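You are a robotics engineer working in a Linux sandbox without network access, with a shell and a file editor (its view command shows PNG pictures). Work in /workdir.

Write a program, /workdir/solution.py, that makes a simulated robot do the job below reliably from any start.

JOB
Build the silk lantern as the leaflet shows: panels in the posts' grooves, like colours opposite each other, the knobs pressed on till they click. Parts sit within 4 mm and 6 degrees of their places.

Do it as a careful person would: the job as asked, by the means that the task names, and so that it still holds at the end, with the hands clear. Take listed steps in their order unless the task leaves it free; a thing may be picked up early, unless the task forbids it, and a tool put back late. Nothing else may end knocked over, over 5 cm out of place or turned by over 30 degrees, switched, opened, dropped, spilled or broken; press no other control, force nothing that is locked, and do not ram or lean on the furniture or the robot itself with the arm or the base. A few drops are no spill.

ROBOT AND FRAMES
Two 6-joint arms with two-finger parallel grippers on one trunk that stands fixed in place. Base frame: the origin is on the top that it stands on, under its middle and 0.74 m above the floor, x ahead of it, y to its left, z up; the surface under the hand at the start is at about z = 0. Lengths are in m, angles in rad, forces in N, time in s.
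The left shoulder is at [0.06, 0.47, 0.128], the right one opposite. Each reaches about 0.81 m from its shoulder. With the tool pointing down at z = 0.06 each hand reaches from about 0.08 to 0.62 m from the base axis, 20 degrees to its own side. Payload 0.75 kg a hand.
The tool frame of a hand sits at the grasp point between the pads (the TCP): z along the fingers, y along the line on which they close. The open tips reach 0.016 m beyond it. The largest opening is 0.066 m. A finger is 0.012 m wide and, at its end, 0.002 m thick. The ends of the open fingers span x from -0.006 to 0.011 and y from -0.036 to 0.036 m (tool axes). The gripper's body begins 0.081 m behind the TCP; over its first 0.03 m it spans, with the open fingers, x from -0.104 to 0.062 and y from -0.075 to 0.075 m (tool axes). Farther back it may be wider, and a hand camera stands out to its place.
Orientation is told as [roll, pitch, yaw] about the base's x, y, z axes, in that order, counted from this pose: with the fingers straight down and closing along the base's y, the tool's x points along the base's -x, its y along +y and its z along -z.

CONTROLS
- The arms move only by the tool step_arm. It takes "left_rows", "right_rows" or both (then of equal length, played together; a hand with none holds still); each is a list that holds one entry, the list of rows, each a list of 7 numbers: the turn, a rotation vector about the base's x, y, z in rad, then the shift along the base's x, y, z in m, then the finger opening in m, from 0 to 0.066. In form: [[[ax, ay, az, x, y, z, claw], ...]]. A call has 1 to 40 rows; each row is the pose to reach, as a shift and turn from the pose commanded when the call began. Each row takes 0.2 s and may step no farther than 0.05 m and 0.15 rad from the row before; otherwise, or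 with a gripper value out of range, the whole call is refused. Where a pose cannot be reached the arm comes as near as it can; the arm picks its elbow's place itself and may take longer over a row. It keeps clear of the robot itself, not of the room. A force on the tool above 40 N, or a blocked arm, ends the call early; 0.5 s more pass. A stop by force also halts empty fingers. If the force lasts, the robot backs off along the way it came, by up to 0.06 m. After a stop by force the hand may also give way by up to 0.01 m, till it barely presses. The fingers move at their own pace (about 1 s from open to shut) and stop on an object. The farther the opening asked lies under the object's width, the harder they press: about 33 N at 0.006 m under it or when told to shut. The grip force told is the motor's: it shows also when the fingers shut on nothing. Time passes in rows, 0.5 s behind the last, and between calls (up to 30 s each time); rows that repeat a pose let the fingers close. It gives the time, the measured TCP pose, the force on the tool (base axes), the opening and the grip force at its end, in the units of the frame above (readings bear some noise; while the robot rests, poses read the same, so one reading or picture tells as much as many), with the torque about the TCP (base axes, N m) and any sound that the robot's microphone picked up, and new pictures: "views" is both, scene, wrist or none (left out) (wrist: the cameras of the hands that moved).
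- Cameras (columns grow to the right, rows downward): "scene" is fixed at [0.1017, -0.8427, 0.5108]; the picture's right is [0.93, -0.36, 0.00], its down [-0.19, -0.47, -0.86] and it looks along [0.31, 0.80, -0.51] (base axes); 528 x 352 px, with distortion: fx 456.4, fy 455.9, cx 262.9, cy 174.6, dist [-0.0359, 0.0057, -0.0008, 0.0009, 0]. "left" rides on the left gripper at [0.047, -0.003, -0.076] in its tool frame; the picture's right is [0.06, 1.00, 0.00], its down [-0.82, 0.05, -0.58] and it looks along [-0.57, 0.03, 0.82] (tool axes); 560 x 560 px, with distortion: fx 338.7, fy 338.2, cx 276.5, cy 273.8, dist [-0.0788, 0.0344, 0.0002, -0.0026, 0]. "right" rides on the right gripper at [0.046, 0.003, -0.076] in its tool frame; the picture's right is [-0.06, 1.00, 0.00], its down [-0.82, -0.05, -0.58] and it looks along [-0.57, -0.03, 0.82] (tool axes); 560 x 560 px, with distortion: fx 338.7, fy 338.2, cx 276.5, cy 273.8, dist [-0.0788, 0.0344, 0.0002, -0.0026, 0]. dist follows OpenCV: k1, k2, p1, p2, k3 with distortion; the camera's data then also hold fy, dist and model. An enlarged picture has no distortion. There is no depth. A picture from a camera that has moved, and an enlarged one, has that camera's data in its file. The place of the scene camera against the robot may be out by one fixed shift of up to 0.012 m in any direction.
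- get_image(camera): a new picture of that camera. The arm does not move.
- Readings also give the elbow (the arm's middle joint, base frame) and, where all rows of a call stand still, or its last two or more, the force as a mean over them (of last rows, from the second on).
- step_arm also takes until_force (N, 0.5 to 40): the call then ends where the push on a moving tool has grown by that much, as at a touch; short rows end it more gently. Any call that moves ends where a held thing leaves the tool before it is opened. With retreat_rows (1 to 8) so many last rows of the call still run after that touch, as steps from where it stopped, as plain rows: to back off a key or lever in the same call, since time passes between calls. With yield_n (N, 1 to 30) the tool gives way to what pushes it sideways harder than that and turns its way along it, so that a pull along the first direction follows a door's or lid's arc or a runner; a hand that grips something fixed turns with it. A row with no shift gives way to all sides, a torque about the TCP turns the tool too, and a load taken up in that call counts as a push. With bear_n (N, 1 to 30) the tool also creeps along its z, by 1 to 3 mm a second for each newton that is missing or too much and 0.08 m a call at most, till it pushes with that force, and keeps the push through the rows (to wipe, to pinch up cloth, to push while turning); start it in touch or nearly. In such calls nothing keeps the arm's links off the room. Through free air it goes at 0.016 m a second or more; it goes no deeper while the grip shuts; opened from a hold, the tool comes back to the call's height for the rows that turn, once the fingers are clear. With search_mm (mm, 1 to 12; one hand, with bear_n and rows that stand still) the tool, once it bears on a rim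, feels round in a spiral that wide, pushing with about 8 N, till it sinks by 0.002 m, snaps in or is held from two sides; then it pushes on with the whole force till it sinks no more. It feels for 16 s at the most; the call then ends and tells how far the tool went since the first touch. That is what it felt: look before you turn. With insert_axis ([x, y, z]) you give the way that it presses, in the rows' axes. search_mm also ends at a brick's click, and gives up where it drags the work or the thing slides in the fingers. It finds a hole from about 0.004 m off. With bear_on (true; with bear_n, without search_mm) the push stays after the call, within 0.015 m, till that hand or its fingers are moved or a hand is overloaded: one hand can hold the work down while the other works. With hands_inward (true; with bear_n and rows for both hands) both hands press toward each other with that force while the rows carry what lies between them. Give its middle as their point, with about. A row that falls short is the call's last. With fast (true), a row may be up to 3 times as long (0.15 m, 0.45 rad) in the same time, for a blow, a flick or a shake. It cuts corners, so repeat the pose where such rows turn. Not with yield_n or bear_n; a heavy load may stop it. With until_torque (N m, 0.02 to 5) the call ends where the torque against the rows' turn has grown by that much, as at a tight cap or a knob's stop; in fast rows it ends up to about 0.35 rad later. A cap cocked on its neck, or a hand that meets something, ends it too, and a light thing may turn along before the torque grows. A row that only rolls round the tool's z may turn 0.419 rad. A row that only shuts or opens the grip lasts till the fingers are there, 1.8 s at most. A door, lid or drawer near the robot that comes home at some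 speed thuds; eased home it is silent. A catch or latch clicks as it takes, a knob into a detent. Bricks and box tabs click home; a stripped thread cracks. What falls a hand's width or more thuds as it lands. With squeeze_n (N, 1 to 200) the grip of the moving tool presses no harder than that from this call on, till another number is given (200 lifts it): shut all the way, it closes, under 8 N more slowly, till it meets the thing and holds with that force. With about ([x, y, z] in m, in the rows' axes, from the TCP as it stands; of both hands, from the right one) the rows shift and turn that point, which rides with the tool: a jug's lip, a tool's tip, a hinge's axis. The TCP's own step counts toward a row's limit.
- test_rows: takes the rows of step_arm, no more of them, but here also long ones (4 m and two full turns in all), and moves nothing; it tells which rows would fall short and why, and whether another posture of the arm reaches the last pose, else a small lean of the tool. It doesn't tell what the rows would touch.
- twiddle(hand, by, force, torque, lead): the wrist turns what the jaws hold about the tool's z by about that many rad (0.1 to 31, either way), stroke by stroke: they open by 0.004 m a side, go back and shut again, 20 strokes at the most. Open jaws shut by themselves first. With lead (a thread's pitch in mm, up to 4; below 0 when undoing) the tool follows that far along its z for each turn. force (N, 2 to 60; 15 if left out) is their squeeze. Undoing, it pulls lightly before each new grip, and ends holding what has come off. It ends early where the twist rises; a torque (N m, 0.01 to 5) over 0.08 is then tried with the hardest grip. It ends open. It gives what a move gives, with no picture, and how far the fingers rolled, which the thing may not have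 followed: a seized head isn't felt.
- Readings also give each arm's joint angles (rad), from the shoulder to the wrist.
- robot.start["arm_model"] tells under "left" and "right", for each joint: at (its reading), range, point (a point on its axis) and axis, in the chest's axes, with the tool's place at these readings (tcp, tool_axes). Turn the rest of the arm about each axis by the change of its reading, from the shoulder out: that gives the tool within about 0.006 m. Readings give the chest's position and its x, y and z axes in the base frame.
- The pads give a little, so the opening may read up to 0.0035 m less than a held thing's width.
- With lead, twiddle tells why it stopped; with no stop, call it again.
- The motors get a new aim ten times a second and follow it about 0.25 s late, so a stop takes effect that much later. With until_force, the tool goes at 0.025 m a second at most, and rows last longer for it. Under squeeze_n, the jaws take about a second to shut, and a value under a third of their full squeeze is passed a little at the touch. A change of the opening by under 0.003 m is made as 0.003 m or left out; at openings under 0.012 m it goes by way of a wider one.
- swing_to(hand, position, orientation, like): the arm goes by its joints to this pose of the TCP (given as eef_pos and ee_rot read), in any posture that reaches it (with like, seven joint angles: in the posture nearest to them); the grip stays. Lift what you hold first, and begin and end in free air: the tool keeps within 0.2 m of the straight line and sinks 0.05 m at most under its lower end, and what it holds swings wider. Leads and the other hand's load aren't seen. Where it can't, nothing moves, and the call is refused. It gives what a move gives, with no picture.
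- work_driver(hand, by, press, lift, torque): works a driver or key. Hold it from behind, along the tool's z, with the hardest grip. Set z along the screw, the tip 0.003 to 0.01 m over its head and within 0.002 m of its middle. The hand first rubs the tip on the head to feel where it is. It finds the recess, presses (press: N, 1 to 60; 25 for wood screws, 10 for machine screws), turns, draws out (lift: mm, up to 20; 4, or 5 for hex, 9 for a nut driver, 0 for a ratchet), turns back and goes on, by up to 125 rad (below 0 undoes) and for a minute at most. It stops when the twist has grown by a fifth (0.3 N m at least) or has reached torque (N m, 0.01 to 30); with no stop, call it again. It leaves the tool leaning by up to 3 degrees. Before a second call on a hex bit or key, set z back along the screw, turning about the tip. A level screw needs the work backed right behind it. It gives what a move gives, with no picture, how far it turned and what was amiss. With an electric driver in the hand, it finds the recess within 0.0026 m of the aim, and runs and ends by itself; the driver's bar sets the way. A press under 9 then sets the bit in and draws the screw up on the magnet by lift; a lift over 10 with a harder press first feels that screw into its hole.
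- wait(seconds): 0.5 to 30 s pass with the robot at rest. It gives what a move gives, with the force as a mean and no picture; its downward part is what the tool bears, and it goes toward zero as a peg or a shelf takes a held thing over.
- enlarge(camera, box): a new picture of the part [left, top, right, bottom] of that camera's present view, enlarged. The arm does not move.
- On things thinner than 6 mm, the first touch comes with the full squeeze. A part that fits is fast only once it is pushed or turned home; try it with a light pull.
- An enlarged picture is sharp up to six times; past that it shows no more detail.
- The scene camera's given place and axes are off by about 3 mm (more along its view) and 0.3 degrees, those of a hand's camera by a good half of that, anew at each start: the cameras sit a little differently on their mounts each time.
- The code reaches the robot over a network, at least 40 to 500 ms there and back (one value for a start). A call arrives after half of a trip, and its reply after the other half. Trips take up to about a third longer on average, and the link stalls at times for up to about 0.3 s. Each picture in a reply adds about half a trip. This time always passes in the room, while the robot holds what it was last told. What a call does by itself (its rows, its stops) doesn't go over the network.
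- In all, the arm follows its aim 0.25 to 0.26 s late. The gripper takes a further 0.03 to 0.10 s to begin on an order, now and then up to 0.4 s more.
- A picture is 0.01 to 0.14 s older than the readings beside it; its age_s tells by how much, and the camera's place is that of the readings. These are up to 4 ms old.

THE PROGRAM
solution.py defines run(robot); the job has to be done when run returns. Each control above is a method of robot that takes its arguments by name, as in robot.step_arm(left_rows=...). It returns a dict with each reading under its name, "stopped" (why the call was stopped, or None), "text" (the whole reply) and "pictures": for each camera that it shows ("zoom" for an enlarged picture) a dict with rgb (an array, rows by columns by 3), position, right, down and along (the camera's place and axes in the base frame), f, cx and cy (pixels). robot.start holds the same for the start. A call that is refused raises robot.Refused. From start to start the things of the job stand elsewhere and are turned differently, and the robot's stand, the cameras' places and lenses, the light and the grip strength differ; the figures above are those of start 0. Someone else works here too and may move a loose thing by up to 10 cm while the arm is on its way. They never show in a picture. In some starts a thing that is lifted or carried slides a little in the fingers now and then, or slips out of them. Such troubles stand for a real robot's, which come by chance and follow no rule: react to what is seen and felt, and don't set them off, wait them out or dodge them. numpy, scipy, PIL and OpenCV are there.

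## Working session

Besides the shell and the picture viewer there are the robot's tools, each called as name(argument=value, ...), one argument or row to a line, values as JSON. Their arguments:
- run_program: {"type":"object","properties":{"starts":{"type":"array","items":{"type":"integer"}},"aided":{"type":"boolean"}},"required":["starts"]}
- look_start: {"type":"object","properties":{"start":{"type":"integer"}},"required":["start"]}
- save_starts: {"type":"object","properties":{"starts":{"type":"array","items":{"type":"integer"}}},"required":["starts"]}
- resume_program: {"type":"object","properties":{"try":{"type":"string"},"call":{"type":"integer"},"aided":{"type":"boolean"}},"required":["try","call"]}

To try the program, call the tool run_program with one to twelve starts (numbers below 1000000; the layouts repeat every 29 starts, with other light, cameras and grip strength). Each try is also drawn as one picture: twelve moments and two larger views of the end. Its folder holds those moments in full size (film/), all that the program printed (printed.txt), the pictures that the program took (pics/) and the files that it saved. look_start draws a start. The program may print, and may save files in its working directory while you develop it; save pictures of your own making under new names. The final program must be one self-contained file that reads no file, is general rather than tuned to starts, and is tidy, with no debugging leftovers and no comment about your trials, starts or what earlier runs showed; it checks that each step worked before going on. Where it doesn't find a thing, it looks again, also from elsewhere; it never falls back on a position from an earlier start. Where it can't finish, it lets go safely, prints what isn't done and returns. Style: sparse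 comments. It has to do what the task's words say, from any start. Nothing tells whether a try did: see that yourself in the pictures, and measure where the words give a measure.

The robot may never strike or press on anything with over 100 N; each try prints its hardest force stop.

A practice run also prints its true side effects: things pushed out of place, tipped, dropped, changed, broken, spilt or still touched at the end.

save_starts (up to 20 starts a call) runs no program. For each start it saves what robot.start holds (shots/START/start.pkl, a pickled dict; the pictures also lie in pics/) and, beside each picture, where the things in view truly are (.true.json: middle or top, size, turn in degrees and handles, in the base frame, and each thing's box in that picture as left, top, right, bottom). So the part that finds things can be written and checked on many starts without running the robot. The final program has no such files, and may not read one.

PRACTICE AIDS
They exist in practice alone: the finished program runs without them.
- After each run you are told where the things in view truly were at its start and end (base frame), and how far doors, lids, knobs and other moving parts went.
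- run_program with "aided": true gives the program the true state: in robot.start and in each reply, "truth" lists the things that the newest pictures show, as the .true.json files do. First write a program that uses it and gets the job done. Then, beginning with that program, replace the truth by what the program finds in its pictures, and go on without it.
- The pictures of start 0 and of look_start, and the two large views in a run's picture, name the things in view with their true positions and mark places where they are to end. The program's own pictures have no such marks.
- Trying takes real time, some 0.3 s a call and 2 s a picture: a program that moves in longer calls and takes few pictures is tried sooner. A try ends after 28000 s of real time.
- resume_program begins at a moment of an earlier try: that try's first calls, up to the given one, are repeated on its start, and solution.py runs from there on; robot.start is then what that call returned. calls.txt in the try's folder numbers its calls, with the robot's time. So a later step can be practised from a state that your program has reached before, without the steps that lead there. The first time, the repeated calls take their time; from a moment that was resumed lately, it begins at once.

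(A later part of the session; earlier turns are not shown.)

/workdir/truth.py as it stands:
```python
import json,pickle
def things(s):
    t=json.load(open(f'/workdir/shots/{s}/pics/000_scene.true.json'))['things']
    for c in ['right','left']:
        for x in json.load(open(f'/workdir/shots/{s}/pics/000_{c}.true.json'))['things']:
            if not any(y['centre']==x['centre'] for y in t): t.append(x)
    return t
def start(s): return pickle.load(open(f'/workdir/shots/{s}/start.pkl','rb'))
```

View /workdir/v/scenes1.png

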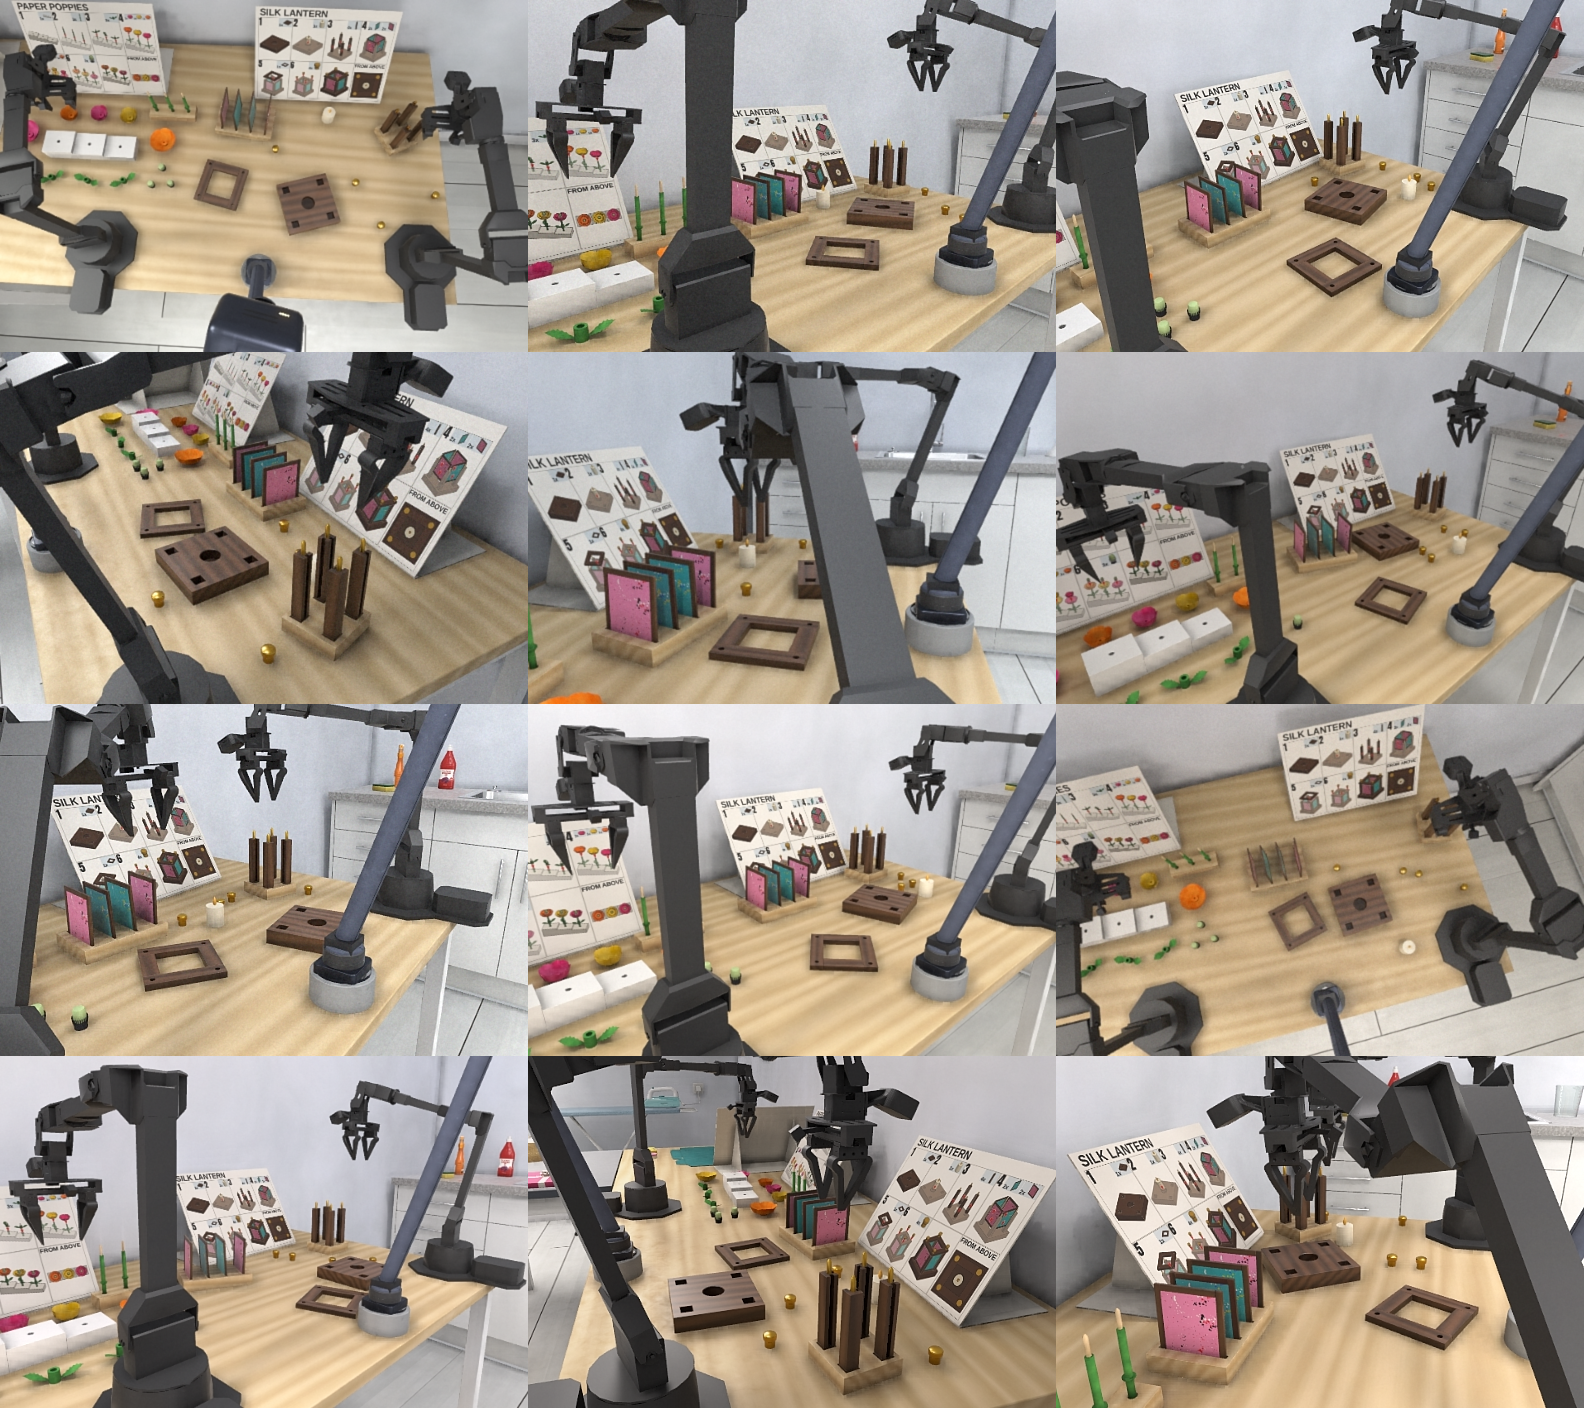

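```bash
cd /workdir; cat > lib0.py <<'E'
import numpy as np, cv2, pickle, json, time
from scipy.spatial.transform import Rotation as Rot
R0=np.diag([-1.,1,-1])
def rpy2R(r): return Rot.from_euler('xyz',r).as_matrix()@R0
def rv(v): return Rot.from_rotvec(v).as_matrix()
def lg(R): return Rot.from_matrix(R).as_rotvec()
class Arm:
    def __init__(s,robot,side):
        s.r=robot; s.side=side; s.last=robot.start
        s.p=np.array(s.last[side+'_eef_pos']); s.R=rpy2R(s.last[side+'_ee_rot']); s.claw=0.066
    def read(s):
        return np.array(s.last[s.side+'_eef_pos']), rpy2R(s.last[s.side+'_ee_rot'])
    def go(s,p,R=None,claw=None,step=0.04,hold=0,**kw):
        p=np.array(p,float); R=s.R if R is None else R
        if claw is not None: s.claw=claw
        d=p-s.p; w=lg(R@s.R.T)
        n=int(max(1,np.ceil(np.linalg.norm(d)/step),np.ceil(np.linalg.norm(w)/0.14)))
        rows=[[*(w*k/n),*(d*k/n),s.claw] for k in range(1,n+1)]
        rows+=[rows[-1]]*hold
        rows=[[float(x) for x in r] for r in rows]
        s.last=s.r.step_arm(**{s.side+'_rows':[rows]},**kw)
        s.p=p; s.R=R
        return s.last
    def rep(s,tag=''):
        p,R=s.read(); L=s.last
        print(tag,'t',L['clock'],'cmd',s.p.round(4),'err mm',((p-s.p)*1e3).round(1),'rot deg',np.degrees(lg(R@s.R.T)).round(2),'F',L[s.side+'_ft_force'],'open',L[s.side+'_opening'],L['stopped'])
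E
cat > e1.py <<'E'
def run(robot):
    a=Arm(robot,'right')
    print(robot.start['truth'][:1] if 'truth' in robot.start else None)
    r=a.go([0.40,-0.19,0.33],rpy2R([0,-0.25,0]),views='wrist'); a.rep(); print(r['text']); print(r.keys())
    robot.enlarge(camera='right',box=[130,130,430,430])
    a.go([0.46,-0.19,0.30],rpy2R([0,-0.25,0]),views='wrist'); a.rep()
    r=robot.enlarge(camera='right',box=[80,80,480,480]); print({k:v for k,v in r['pictures']['zoom'].items() if k!='rgb'}, r['pictures']['zoom']['rgb'].shape, r['text'])
    a.go([0.45,-0.38,0.25],rpy2R([0,0.3,0]),views='wrist'); a.rep()
    robot.enlarge(camera='right',box=[130,50,430,350])
    a.go([0.33,-0.38,0.2],rpy2R([0,0,0]),views='wrist'); a.rep()
    a.go([0.37,-0.21,0.12],rpy2R([0,0.3,0]),views='wrist'); a.rep()
    a.go([0.37,-0.21,0.25],rpy2R([0,0.3,0])); a.rep()
    a.go([0.41,-0.04,0.2],rpy2R([0,0,1.5]),views='wrist'); a.rep()
    a.go([0.25,-0.04,0.2],rpy2R([0,0,1.5])); a.rep()
    a.go([0.2,-0.02,0.1],rpy2R([0,0.3,1.2]),views='wrist'); a.rep()
    a.go([0.2,-0.16,0.1],rpy2R([0,0,1.2]),views='wrist'); a.rep()
    a.go([0.22,-0.35,0.07],rpy2R([0,0,0.5]),views='wrist'); a.rep()
    robot.enlarge(camera='right',box=[200,70,360,230])
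E
cat lib0.py e1.py > solution.py
```

```text
(no output)
```

run_program(
  starts=[0],
  aided=true,
)

```text
start 0: the program ran to its end; ended at 20 s after 15 calls; force stops 0; side effects: none; picture: runs/003_start0/film.png
truly, at the start (base frame, m): lantern base middle [0.374, -0.209, 0.015], turned 87.0 degrees; battery candle middle [0.228, -0.137, 0.033], turned 66.0 degrees; grooved post middle [0.427, -0.346, 0.088], turned -93.0 degrees; grooved post middle [0.424, -0.406, 0.088], turned -3.0 degrees; grooved post middle [0.483, -0.41, 0.088], turned -93.0 degrees; grooved post middle [0.487, -0.35, 0.088], turned 177.0 degrees; pink silk panel middle [0.394, 0.071, 0.065], turned 12.0 degrees; teal silk panel middle [0.403, 0.031, 0.065], turned 12.0 degrees; pink silk panel middle [0.423, -0.063, 0.065], turned 12.0 degrees; teal silk panel middle [0.412, -0.014, 0.065], turned 12.0 degrees; lantern frame middle [0.194, 0.014, 0.006], turned -13.0 degrees; brass knob middle [0.219, -0.351, 0.013], turned -90.0 degrees; brass knob middle [0.543, -0.378, 0.013], turned 51.0 degrees; brass knob middle [0.501, -0.212, 0.013], turned 52.0 degrees; brass knob middle [0.085, -0.22, 0.013], turned 33.0 degrees; poppy stem middle [0.5, 0.357, 0.075], turned -90.0 degrees
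truly, at the end (base frame, m): lantern base middle [0.374, -0.209, 0.015], turned 87.0 degrees; grooved post middle [0.427, -0.346, 0.088], turned -93.0 degrees; grooved post middle [0.424, -0.406, 0.088], turned -3.0 degrees; grooved post middle [0.483, -0.41, 0.088], turned -93.0 degrees; grooved post middle [0.487, -0.35, 0.088], turned 177.0 degrees; pink silk panel middle [0.394, 0.071, 0.065], turned 12.0 degrees; teal silk panel middle [0.403, 0.031, 0.065], turned 12.0 degrees; pink silk panel middle [0.423, -0.063, 0.065], turned 12.0 degrees; teal silk panel middle [0.412, -0.014, 0.065], turned 12.0 degrees; lantern frame middle [0.194, 0.014, 0.006], turned -13.0 degrees; brass knob middle [0.219, -0.351, 0.013], turned -90.0 degrees; brass knob middle [0.543, -0.378, 0.013], turned 51.0 degrees; brass knob middle [0.501, -0.212, 0.013], turned 52.0 degrees; brass knob middle [0.085, -0.22, 0.013], turned 33.0 degrees; poppy stem middle [0.5, 0.357, 0.075], turned -90.0 degrees; stepped block middle [0.365, 0.55, 0.027], turned -90.0 degrees
angles: [-0.003, -0.066, 0.0, 1.731, 0.002, 1.491, -0.005]
left_elbow: [0.099, 0.4701, 0.4308]
right_eef_pos: [0.396, -0.1903, 0.328]
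right_ee_rot: [-0.005, -0.236, 0.003]
right_ft_force: [-2.8, -1.7, -3.0]
right_moment: [-0.02, 0.07, 0.0]
right_opening: 0.0659
right_grip_force: 0.0
right_joint angles: [0.77, 0.23, 0.0, 0.946, -0.171, 1.796, 0.714]
right_elbow: [0.151, -0.382, 0.4069]
right joints allow a turn about the tool's z of: [2.269, -3.665]
chest position: [0.0, -0.0001, 0.1281]
chest axes: [[1.0, 0.0, 0.0], [0.0, 1.0, 0.0], [0.0, 0.0, 1.0]]
dict_keys(['stopped', 'text', 'clock', 'left_eef_pos', 'left_ee_rot', 'left_ft_force', 'left_moment', 'left_opening', 'left_grip_force', 'left_joint angles', 'left_elbow', 'right_eef_pos', 'right_ee_rot', 'right_ft_force', 'right_moment', 'right_opening', 'right_grip_force', 'right_joint angles', 'right_elbow', "right joints allow a turn about the tool's z of", 'chest position', 'chest axes', 'truth', 'pictures'])
 t 3.0 cmd [ 0.46 -0.19  0.3 ] err mm [-1.8 -2.  -2.8] rot deg [-0.39  0.63 -0.27] F [-3.0, -2.5, -2.1] open 0.0659 None
{'position': array([ 0.396 , -0.1875,  0.359 ]), 'right': array([0.0628, 0.998 , 0.0093]), 'down': array([ 0.6567, -0.0483,  0.7526]), 'along': array([ 0.7516, -0.0412, -0.6583]), 'f': 452.7, 'cx': 273.0, 'cy': 271.1, 'age_s': 0.12} (560, 560, 3) 1.34 times; it has an f, cx and cy of its own
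 t 5.0 cmd [ 0.45 -0.38  0.25] err mm [ 0.8 -1.   2. ] rot deg [ 0.38 -0.8  -0.69] F [-0.3, 0.5, 0.5] open 0.0659 None
 t 6.8 cmd [ 0.33 -0.38  0.2 ] err mm [-0.2 -1.4  0.6] rot deg [ 0.4   0.57 -0.  ] F [1.2, 0.5, 0.5] open 0.0659 None
 t 8.6 cmd [ 0.37 -0.21  0.12] err mm [-4.4 -3.8  0.2] rot deg [ 0.   -0.06  0.11] F [-1.9, -1.8, -0.8] open 0.0659 None
 t 10.2 cmd [ 0.37 -0.21  0.25] err mm [ -1.   -1.5 -11. ] rot deg [-0.49  0.69 -0.07] F [-0.2, 0.2, -1.8] open 0.0659 None
 t 12.9 cmd [ 0.41 -0.04  0.2 ] err mm [ -8.3 -31.1   5.7] rot deg [ -2.22   3.45 -15.19] F [-1.3, -1.8, 0.1] open 0.0659 None
 t 14.7 cmd [ 0.25 -0.04  0.2 ] err mm [ -6.4 -28.2  -0.6] rot deg [ -3.3    3.36 -14.86] F [2.2, 4.6, 0.9] open 0.0659 None
 t 16.2 cmd [ 0.2  -0.02  0.1 ] err mm [ -8.4 -34.1   6.5] rot deg [ -2.93  -1.12 -15.08] F [-1.3, -4.9, 0.2] open 0.0659 None
 t 17.9 cmd [ 0.2  -0.16  0.1 ] err mm [-10.6 -31.1   6.9] rot deg [ -2.01   3.39 -14.89] F [1.5, 1.5, -0.1] open 0.0659 None
 t 19.7 cmd [ 0.22 -0.35  0.07] err mm [ -9.6 -29.4  10.3] rot deg [  0.95   3.27 -14.71] F [0.7, 1.3, 0.4] open 0.0659 None
```

```bash
cd /workdir; ls runs/003_start0 runs/003_start0/pics; cat runs/003_start0/calls.txt | cut -c1-250; head -30 runs/003_start0/printed.txt | cut -c1-300
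cat > mont.py <<'E'
import sys
from PIL import Image, ImageDraw
def mont(files,out,cols=3,size=None,label=True):
    ims=[Image.open(f).convert('RGB') if isinstance(f,str) else Image.fromarray(f) for f in files]
    if size: ims=[i.resize((size,int(size*i.height/i.width)),Image.LANCZOS) for i in ims]
    w=max(i.width for i in ims); h=max(i.height for i in ims)
    M=Image.new('RGB',(w*cols,h*((len(ims)+cols-1)//cols)))
    for k,i in enumerate(ims):
        if label and isinstance(files[k],str): ImageDraw.Draw(i).text((3,3),files[k].split('/')[-1],fill=(255,0,0))
        M.paste(i,(k%cols*w,k//cols*h))
    M.save(out)
if __name__=='__main__':
    mont(sys.argv[4:],sys.argv[1],int(sys.argv[2]),int(sys.argv[3]) or None)
E
python3 mont.py v/a.png 3 0 $(ls runs/003_start0/pics/*.png | grep -v 000_ | head -6); python3 mont.py v/b.png 3 0 $(ls runs/003_start0/pics/*.png | grep -v 000_ | tail -n +7)
```

```text
runs/003_start0:
calls.txt
film
film.png
pics
printed.txt
solution.py

runs/003_start0/pics:
000_left.json
000_left.png
000_right.json
000_right.png
000_scene.json
000_scene.png
001_right.json
001_right.png
002_zoom.json
002_zoom.png
003_right.json
003_right.png
004_zoom.json
004_zoom.png
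005_right.json
005_right.png
006_zoom.json
006_zoom.png
008_right.json
008_right.png
009_right.json
009_right.png
011_right.json
011_right.png
014_right.json
014_right.png
015_right.json
015_right.png
017_right.json
017_right.png
018_zoom.json
018_zoom.png
1 1.5 s step_arm
2 1.7 s enlarge
3 3.0 s step_arm
4 3.2 s enlarge
5 5.0 s step_arm
6 5.2 s enlarge
7 6.8 s step_arm
8 8.6 s step_arm
9 10.2 s step_arm
10 12.9 s step_arm
11 14.7 s step_arm
12 16.2 s step_arm
13 17.9 s step_arm
14 19.7 s step_arm
15 20.0 s enlarge
[{'name': 'lantern base', 'centre': [0.374, -0.209, 0.015], 'size': [0.156, 0.156, 0.03], 'yaw': 87.0, 'tilt': 0, 'foot_top_z': [0.0, 0.03]}]
 t 1.5 cmd [ 0.4  -0.19  0.33] err mm [-4.  -0.3 -2. ] rot deg [-0.28  0.8   0.1 ] F [-2.8, -1.7, -3.0] open 0.0659 None
clock: 1.5
left_eef_pos: [0.3954, 0.4708, 0.2033]
left_ee_rot: [-0.002, 0.012, -0.002]
left_ft_force: [1.1, 0.2, 0.6]
left_moment: [-0.04, 0.08, -0.03]
left_opening: 0.0659
left_grip_force: 0.0
left_joint angles: [-0.003, -0.066, 0.0, 1.731, 0.002, 1.491, -0.005]
left_elbow: [0.099, 0.4701, 0.4308]
right_eef_pos: [0.396, -0.1903, 0.328]
right_ee_rot: [-0.005, -0.236, 0.003]
right_ft_force: [-2.8, -1.7, -3.0]
right_moment: [-0.02, 0.07, 0.0]
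right_opening: 0.0659
right_grip_force: 0.0
right_joint angles: [0.77, 0.23, 0.0, 0.946, -0.171, 1.796, 0.714]
right_elbow: [0.151, -0.382, 0.4069]
right joints allow a turn about the tool's z of: [2.269, -3.665]
chest position: [0.0, -0.0001, 0.1281]
chest axes: [[1.0, 0.0, 0.0], [0.0, 1.0, 0.0], [0.0, 0.0, 1.0]]
dict_keys(['stopped', 'text', 'clock', 'left_eef_pos', 'left_ee_rot', 'left_ft_force', 'left_moment', 'left_opening', 'left_grip_force', 'left_joint angles', 'left_elbow', 'right_eef_pos', 'right_ee_rot', 'right_ft_force', 'right_moment', 'right_opening', 'right_grip_force', 'right_joint angles', 'r
 t 3.0 cmd [ 0.46 -0.19  0.3 ] err mm [-1.8 -2.  -2.8] rot deg [-0.39  0.63 -0.27] F [-3.0, -2.5, -2.1] open 0.0659 None
{'position': array([ 0.396 , -0.1875,  0.359 ]), 'right': array([0.0628, 0.998 , 0.0093]), 'down': array([ 0.6567, -0.0483,  0.7526]), 'along': array([ 0.7516, -0.0412, -0.6583]), 'f': 452.7, 'cx': 273.0, 'cy': 271.1, 'age_s': 0.12} (560, 560, 3) 1.34 times; it has an f, cx and cy of its own
 t 5.0 cmd [ 0.45 -0.38  0.25] err mm [ 0.8 -1.   2. ] rot deg [ 0.38 -0.8  -0.69] F [-0.3, 0.5, 0.5] open 0.0659 None
 t 6.8 cmd [ 0.33 -0.38  0.2 ] err mm [-0.2 -1.4  0.6] rot deg [ 0.4   0.57 -0.  ] F [1.2, 0.5, 0.5] open 0.0659 None
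 t 8.6 cmd [ 0.37 -0.21  0.12] err mm [-4.4 -3.8  0.2] rot deg [ 0.   -0.06  0.11] F [-1.9, -1.8, -0.8] open 0.0659 None
 t 10.2 cmd [ 0.37 -0.21  0.25] err mm [ -1.   -1.5 -11. ] rot deg [-0.49  0.69 -0.07] F [-0.2, 0.2, -1.8] open 0.0659 None
 t 12.9 cmd [ 0.41 -0.04  0.2 ] err mm [ -8.3 -31.1   5.7] rot deg [ -2.22   3.45 -15.19] F [-1.3, -1.8, 0.1] open 0.0659 None
```

View /workdir/v/a.png

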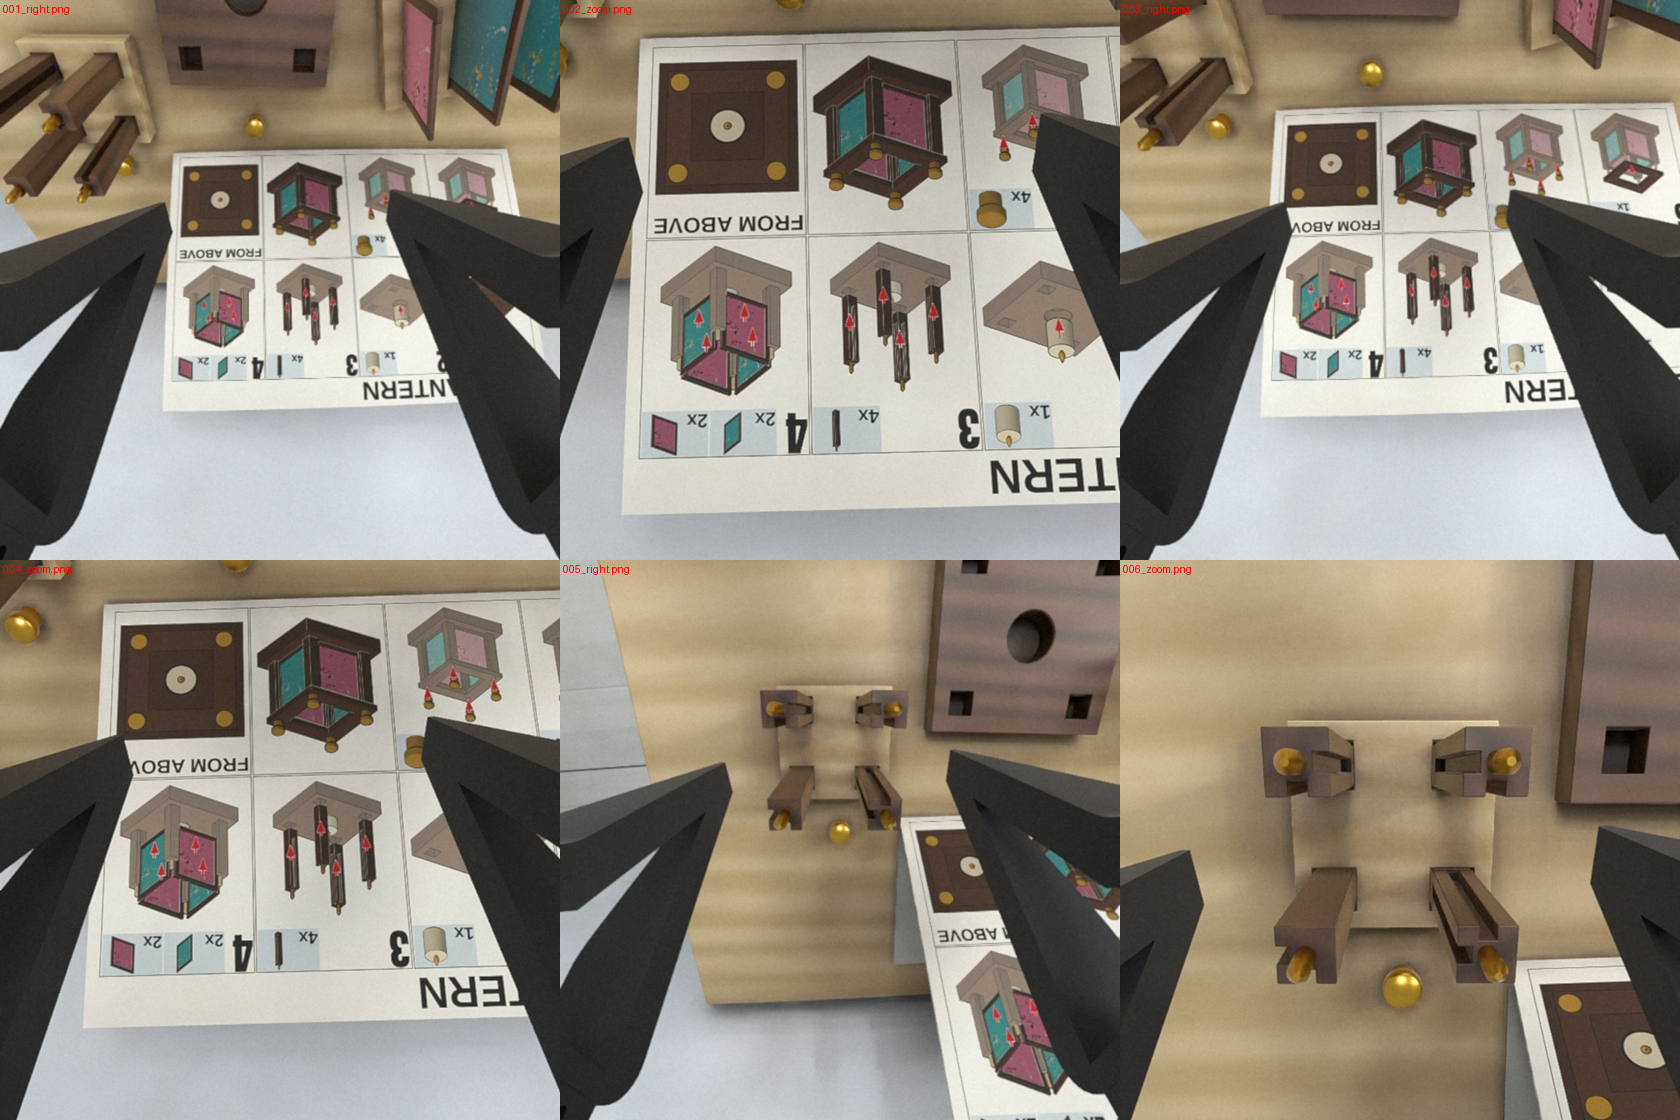

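View /workdir/v/b.png

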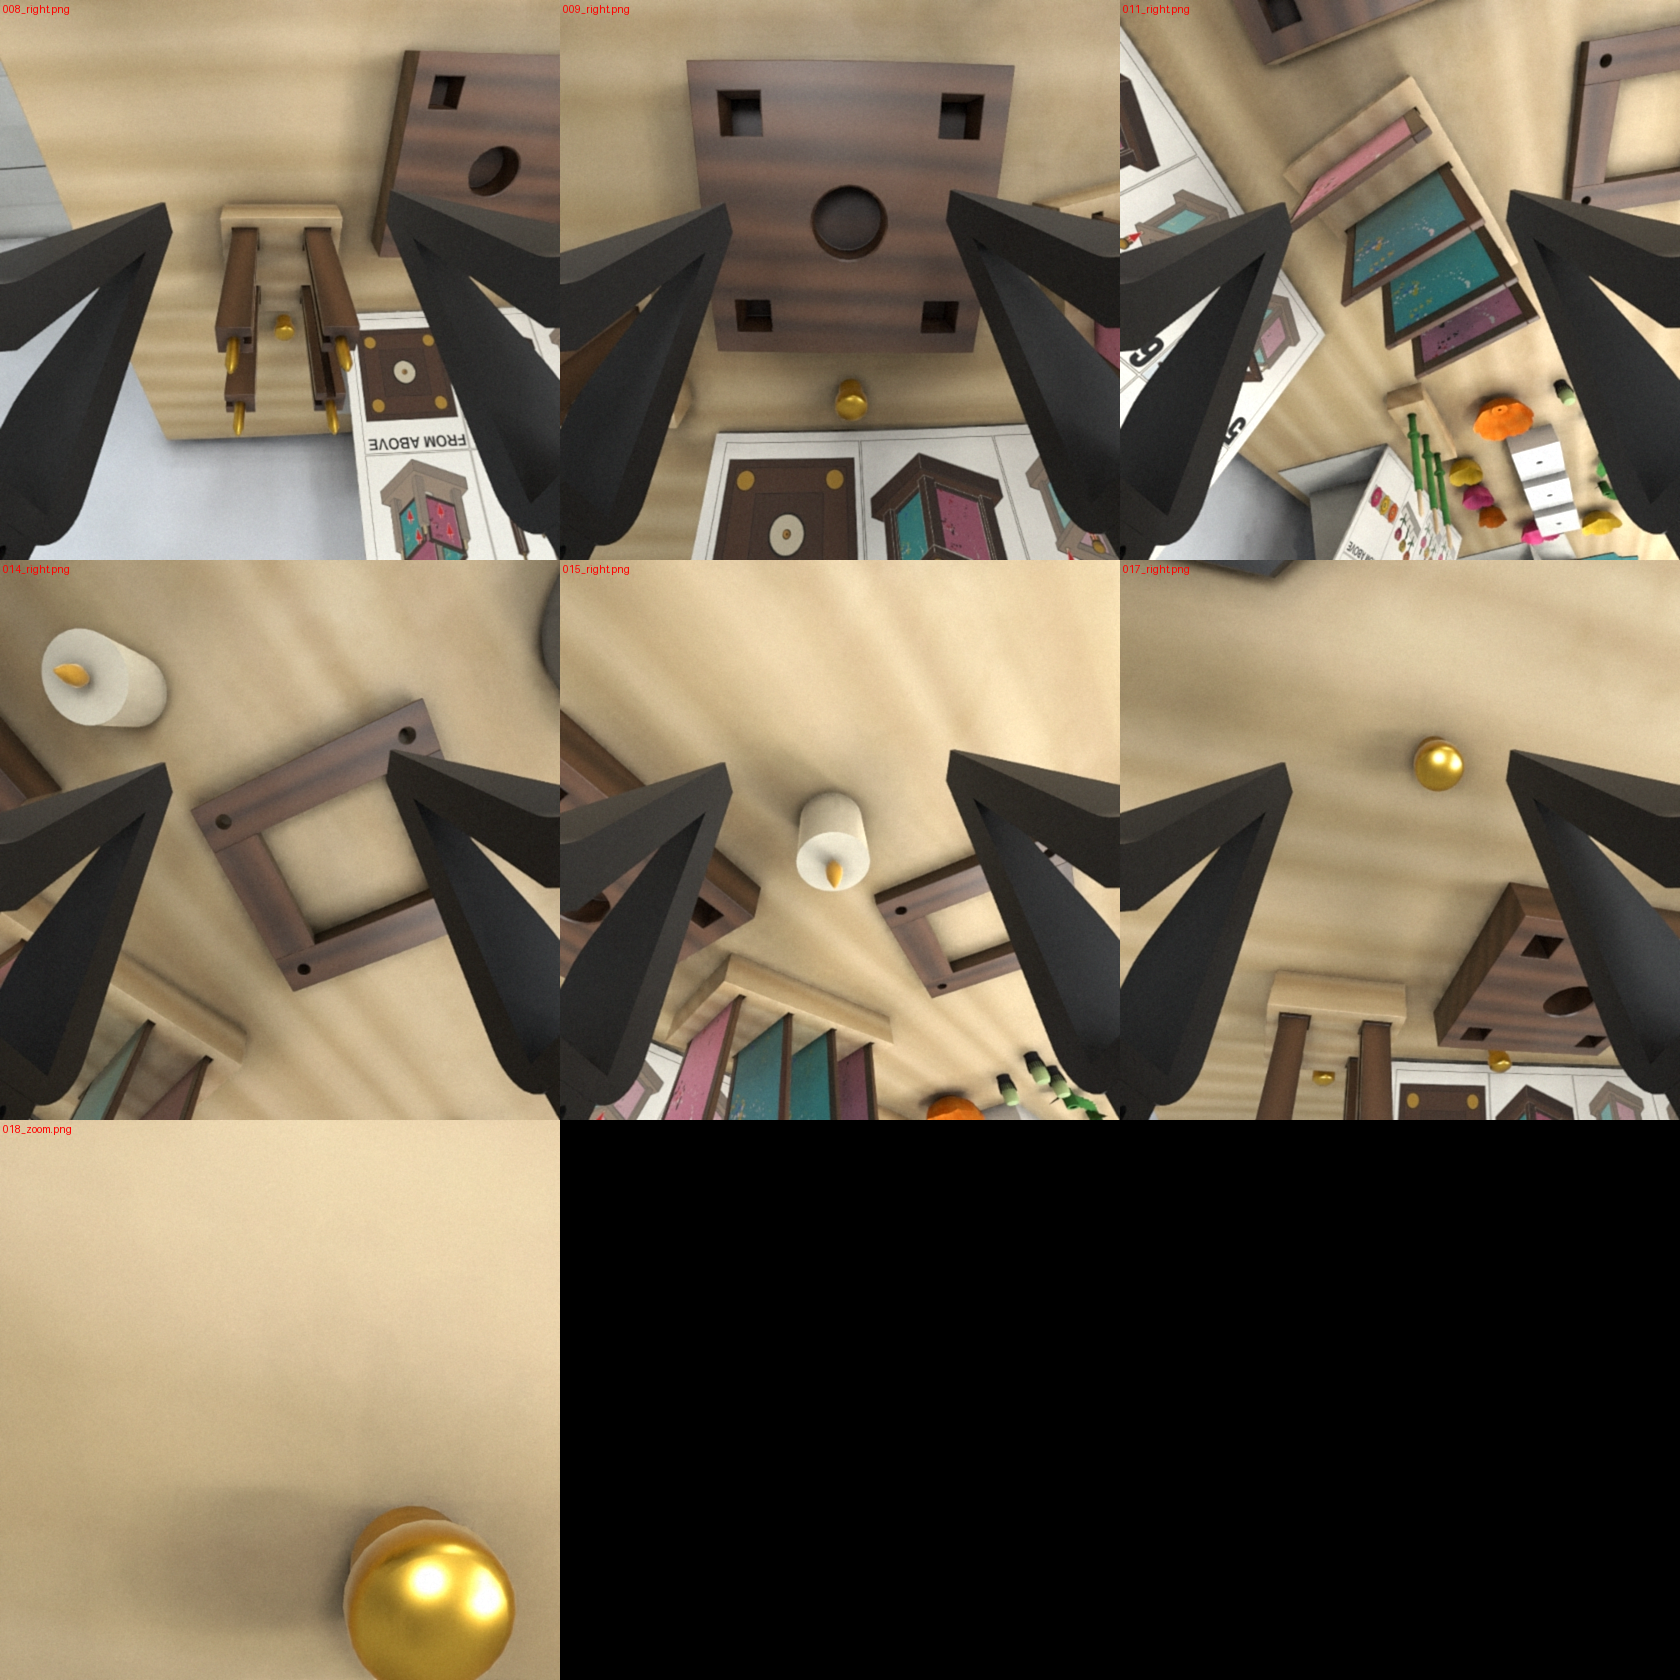

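```bash
cd /workdir; df -h . | tail -1; python3 -c "
from truth import *
import numpy as np
for s in range(0,29,4):
    d=start(s); m=d['arm_model']
    print(s,d['chest position'],m['right']['point'][1],m['left']['point'][1],[ (k,round(float(v['f']),1),round(float(v['cx']),1),round(float(v['cy']),1),v['dist'],v['rgb'].shape) for k,v in d['pictures'].items()][1:2])
    from lib0 import *
    for side in ['right','left']:
        p=d['pictures'][side]; R=rpy2R(d[side+'_ee_rot']); print('   ',(R.T@(p['position']-d[side+'_eef_pos'])).round(4),(R.T@p['along']).round(3),(R.T@p['right']).round(3))
"
cat > kin0.py <<'E'
def Rz(a): c,s=np.cos(a),np.sin(a); return np.array([[c,-s,0],[s,c,0],[0,0,1.]])
def Ry(a): c,s=np.cos(a),np.sin(a); return np.array([[c,0,s],[0,1.,0],[-s,0,c]])
def Rx(a): c,s=np.cos(a),np.sin(a); return np.array([[1.,0,0],[0,c,-s],[0,s,c]])
SH={'right':np.array([0.06,-0.47,0.128]),'left':np.array([0.06,0.47,0.128])}
UP=np.array([0.05955,0,0.3]); L2=0.3; L3=0.2
def q6(side,q7):
    q=np.array(q7,float)[[0,1,3,4,5,6]]
    return q*np.array([-1,1,1,-1,1,-1]) if side=='left' else q
def fk(side,q):
    A=Rz(q[0])@Ry(q[1]); e=SH[side]+A@UP; B=A@Ry(q[2]); w=e+B[:,2]*L2
    R=B@Rz(q[3])@Ry(q[4])@Rz(q[5]); return w+R[:,2]*L3,R
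def ik(side,p,R,flip=False):
    w=p-R[:,2]*L3-SH[side]; q1=np.arctan2(w[1],w[0]); r=np.hypot(w[0],w[1]); d=np.linalg.norm(w); L1=np.linalg.norm(UP); a0=np.arctan2(UP[0],UP[2])
    c=(d*d-L1*L1-L2*L2)/(2*L1*L2)
    if abs(c)>1: return None
    b=np.arccos(c); q2=np.arctan2(r,w[2])-np.arctan2(L2*np.sin(b),L1+L2*np.cos(b))-a0; q3=b+a0
    M=(Rz(q1)@Ry(q2+q3)).T@R; s=-1 if flip else 1
    return np.array([q1,q2,q3,np.arctan2(s*M[1,2],s*M[0,2]),s*np.arccos(np.clip(M[2,2],-1,1)),np.arctan2(s*M[2,1],-s*M[2,0])])
E
python3 -c "
exec(open('lib0.py').read()+open('kin0.py').read())
from truth import *
for s in range(0,29,5):
    d=start(s)
    for side in ['right','left']:
        q=q6(side,d[side+'_joint angles']); p,R=fk(side,q); Rr=rpy2R(d[side+'_ee_rot'])
        print(side,((p-d[side+'_eef_pos'])*1e3).round(1),lg(R@Rr.T).round(4),(ik(side,np.array(d[side+'_eef_pos']),Rr)-q).round(4))
"
```

```text
/dev/vda        252G  1.5G   80G   2% /
0 [0.0, -0.0001, 0.1281] [0.06, -0.47, 0.0] [0.06, 0.47, 0.0] [('right', 338.7, 276.5, 273.8, array([-0.0788,  0.0344,  0.0002, -0.0026,  0.    ]), (560, 560, 3))]
    [ 0.0457  0.0035 -0.0753] [-0.573 -0.033  0.819] [-0.06   0.998 -0.001]
    [ 0.0479 -0.0032 -0.0768] [-0.574  0.036  0.818] [ 0.06   0.998 -0.002]
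4 [-0.0001, 0.0, 0.1279] [0.06, -0.47, 0.0] [0.06, 0.47, 0.0] [('right', 338.7, 276.5, 273.8, array([-0.0788,  0.0344,  0.0002, -0.0026,  0.    ]), (560, 560, 3))]
    [ 0.0472  0.0029 -0.0755] [-0.573 -0.034  0.819] [-0.058  0.998  0.001]
    [ 0.0453 -0.0035 -0.0766] [-0.572  0.035  0.819] [0.062 0.998 0.   ]
8 [-0.0001, 0.0001, 0.1281] [0.06, -0.47, 0.0] [0.06, 0.47, 0.0] [('right', 338.7, 276.5, 273.8, array([-0.0788,  0.0344,  0.0002, -0.0026,  0.    ]), (560, 560, 3))]
    [ 0.0466  0.002  -0.0753] [-0.574 -0.035  0.818] [-0.06   0.998  0.001]
    [ 0.046  -0.002  -0.0764] [-0.574  0.034  0.818] [ 0.058  0.998 -0.001]
12 [-0.0001, -0.0001, 0.1281] [0.06, -0.47, 0.0] [0.06, 0.47, 0.0] [('right', 338.7, 276.5, 273.8, array([-0.0788,  0.0344,  0.0002, -0.0026,  0.    ]), (560, 560, 3))]
    [ 0.0462  0.002  -0.0751] [-0.575 -0.035  0.817] [-0.059  0.998  0.001]
    [ 0.0462 -0.0011 -0.0766] [-0.575  0.034  0.817] [0.06  0.998 0.   ]
16 [0.0001, -0.0, 0.128] [0.06, -0.47, 0.0] [0.06, 0.47, 0.0] [('right', 338.7, 276.5, 273.8, array([-0.0788,  0.0344,  0.0002, -0.0026,  0.    ]), (560, 560, 3))]
    [ 0.0475  0.0032 -0.0751] [-0.574 -0.033  0.818] [-0.06   0.998 -0.002]
    [ 0.0455 -0.0042 -0.0766] [-0.573  0.035  0.819] [ 0.059  0.998 -0.002]
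20 [-0.0, -0.0, 0.1281] [0.06, -0.47, 0.0] [0.06, 0.47, 0.0] [('right', 338.7, 276.5, 273.8, array([-0.0788,  0.0344,  0.0002, -0.0026,  0.    ]), (560, 560, 3))]
    [ 0.0462  0.0019 -0.0755] [-0.573 -0.033  0.819] [-0.059  0.998 -0.001]
    [ 0.0462 -0.0013 -0.0768] [-0.572  0.034  0.82 ] [0.061 0.998 0.001]
24 [-0.0001, 0.0, 0.1279] [0.06, -0.47, 0.0] [0.06, 0.47, 0.0] [('right', 338.7, 276.5, 273.8, array([-0.0788,  0.0344,  0.0002, -0.0026,  0.    ]), (560, 560, 3))]
    [ 0.047   0.003  -0.0754] [-0.572 -0.033  0.819] [-0.059  0.998 -0.001]
    [ 0.0454 -0.004  -0.0768] [-0.572  0.035  0.819] [ 0.06   0.998 -0.001]
28 [-0.0, -0.0001, 0.1281] [0.06, -0.47, 0.0] [0.06, 0.47, 0.0] [('right', 338.7, 276.5, 273.8, array([-0.0788,  0.0344,  0.0002, -0.0026,  0.    ]), (560, 560, 3))]
    [ 0.0457  0.003  -0.0753] [-0.573 -0.036  0.819] [-0.061  0.998  0.001]
    [ 0.0483 -0.0028 -0.0766] [-0.575  0.032  0.818] [0.057 0.998 0.   ]
right [ 0.  -0.1  0. ] [ 0.0015 -0.0001 -0.0011] [ 0.0011  0.0008 -0.0008 -0.0012  0.0009 -0.0004]
left [ 0.  -0.2 -0.3] [-0.0001  0.0004  0.0002] [ 0.0005 -0.0004 -0.0006  0.0001  0.0006  0.0007]
right [-0.  -0.2 -0.6] [-0.0006  0.0015  0.0007] [ 0.0007  0.0002 -0.0023 -0.0004  0.0005  0.0013]
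left [ 0.   0.4 -0.2] [-0.0002  0.0007  0.0008] [-0.0009 -0.0011  0.0007 -0.0001 -0.0004 -0.    ]
right [-0.1 -0.  -0.4] [-0.001   0.0021 -0.0015] [-0.0001 -0.0009 -0.0007 -0.     -0.0008 -0.0016]
left [-0.1  0.  -0.2] [-0.0005  0.0009 -0.0009] [-0.0002  0.0006 -0.0016  0.001   0.001  -0.0009]
right [-0.1  0.2 -0.2] [0.0017 0.0024 0.0016] [ 0.0008 -0.001   0.0001 -0.0018 -0.0014  0.0021]
left [0.  0.1 0.1] [-0.0001 -0.0006 -0.0007] [-0.0002  0.0002  0.0003  0.0001  0.0002 -0.0009]
right [-0.1  0.2 -0.3] [ 0.0004 -0.0003  0.002 ] [-0.0006  0.0007 -0.0019 -0.0002  0.0016  0.0013]
left [ 0.1 -0.2 -0.5] [-0.      0.0024 -0.0002] [ 0.0005 -0.002   0.0005  0.0001 -0.0009  0.0003]
right [-0.2 -0.1 -0.5] [-0.0015  0.001   0.0009] [-0.0006 -0.0002 -0.0014  0.0009  0.0001  0.0003]
left [ 0.1 -0.2  0.5] [ 0.0005 -0.001  -0.0032] [ 0.0008  0.0009  0.0008 -0.0002 -0.0005 -0.0024]
```

```bash
cd /workdir; cat >> lib0.py <<'E'
class Log:
    def __init__(s,robot): s.r=robot; s.log=[('start',{},robot.start)]; s.start=robot.start; s.Refused=robot.Refused
    def __getattr__(s,n):
        f=getattr(s.r,n)
        def g(**kw):
            r=f(**kw); s.log.append((n,kw,r)); return r
        return g
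    def save(s): pickle.dump(s.log,open('log.pkl','wb'))
CAMP=np.array([0.046,0.003,-0.076])
def aim(target,dist,R,off=0.3):
    a=np.radians(35)-off; d=R@np.array([-np.sin(a),-0.03,np.cos(a)])
    return np.array(target)-dist*d-R@CAMP
def proj(pic,P):
    d=np.array(P)-pic['position']; x=d@pic['right']/(d@pic['along']); y=d@pic['down']/(d@pic['along'])
    k=pic.get('dist',np.zeros(5)); r2=x*x+y*y; g=1+k[0]*r2+k[1]*r2*r2
    return np.array([pic['cx']+pic['f']*x*g,pic['cy']+pic.get('fy',pic['f'])*y*g])
def zoom(robot,cam,pic,P,half):
    u,v=proj(pic,P); H,W=pic['rgb'].shape[:2]; u=np.clip(u,half,W-half); v=np.clip(v,half,H-half)
    return robot.enlarge(camera=cam,box=[int(u-half),int(v-half),int(u+half),int(v+half)])
E
cat > e2.py <<'E'
def run(robot):
    robot=Log(robot); a=Arm(robot,'right'); sc=robot.start['pictures']['scene']
    zoom(robot,'scene',sc,[0.219,-0.351,0.013],30)
    zoom(robot,'scene',sc,[0.228,-0.137,0.033],30)
    zoom(robot,'scene',sc,[0.424,-0.406,0.15],30)
    zoom(robot,'scene',sc,[0.423,-0.063,0.065],45)
    zoom(robot,'scene',sc,[0.3125,-0.2783,0.38],85)
    def view(T,dist,rpy,half=None,off=0.2,via=None):
        R=rpy2R(rpy); p=aim(T,dist,R,off); q=ik('right',p,R); print(p.round(3),None if q is None else q.round(2))
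        if q is None: return
        if via: a.go([a.p[0],a.p[1],via]); a.go([p[0],p[1],via],R)
        r=a.go(p,R,views='wrist',hold=2); a.rep()
        if half: zoom(robot,'right',r['pictures']['right'],T,half)
    view([0.424,-0.406,0.145],0.15,[0,0.4,0],70)
    view([0.427,-0.346,0.145],0.15,[0,0.4,0],70)
    view([0.424,-0.38,0.12],0.2,[0,-0.9,0],110,via=0.25)
    view([0.374,-0.209,0.03],0.22,[0,0.4,0],via=0.25)
    view([0.323,-0.152,0.03],0.13,[0,0.0,0.5],70)
    view([0.374,-0.209,0.03],0.14,[0,-0.1,0.5],90)
    view([0.194,0.014,0.012],0.2,[0,0.2,1.3],via=0.2)
    view([0.423,-0.063,0.08],0.22,[0,-0.8,1.3],via=0.25)
    for T,dist,rpy in [([0.374,-0.209,0.03],d,[r,p,y]) for d,r,p,y in [(0.3,0,0.4,0),(0.3,0,0.4,0.8),(0.3,0,0.4,1.6),(0.3,0,0.4,2.4),(0.3,0,0.1,2.4),(0.3,0,0.0,1.6),(0.3,0,0,0.8),(0.3,0,-0.4,0.6),(0.3,0.4,-0.2,0.6),(0.3,-0.4,-0.2,0.6),(0.35,0,0,-0.2),(0.35,0,0.3,-0.8),(0.35,0,0.5,-1.6),(0.4,0,0.3,-0.8),(0.4,0,0.1,0.6),(0.25,0,0.1,0.6),(0.2,0,0.1,0.6)]]:
        view(T,dist,rpy,off=0.35)
    robot.save()
E
cat lib0.py kin0.py e2.py > solution.py
cat > rr.py <<'E'
import glob,pickle,os
def last(n=1): return sorted(glob.glob('/workdir/runs/*'))[-n]
def load(d): return pickle.load(open(d+'/log.pkl','rb'))
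def pics(log): return [(i,k,p,r) for i,(n,kw,r) in enumerate(log) for k,p in r.get('pictures',{}).items()]
E
```

```text
(no output)
```

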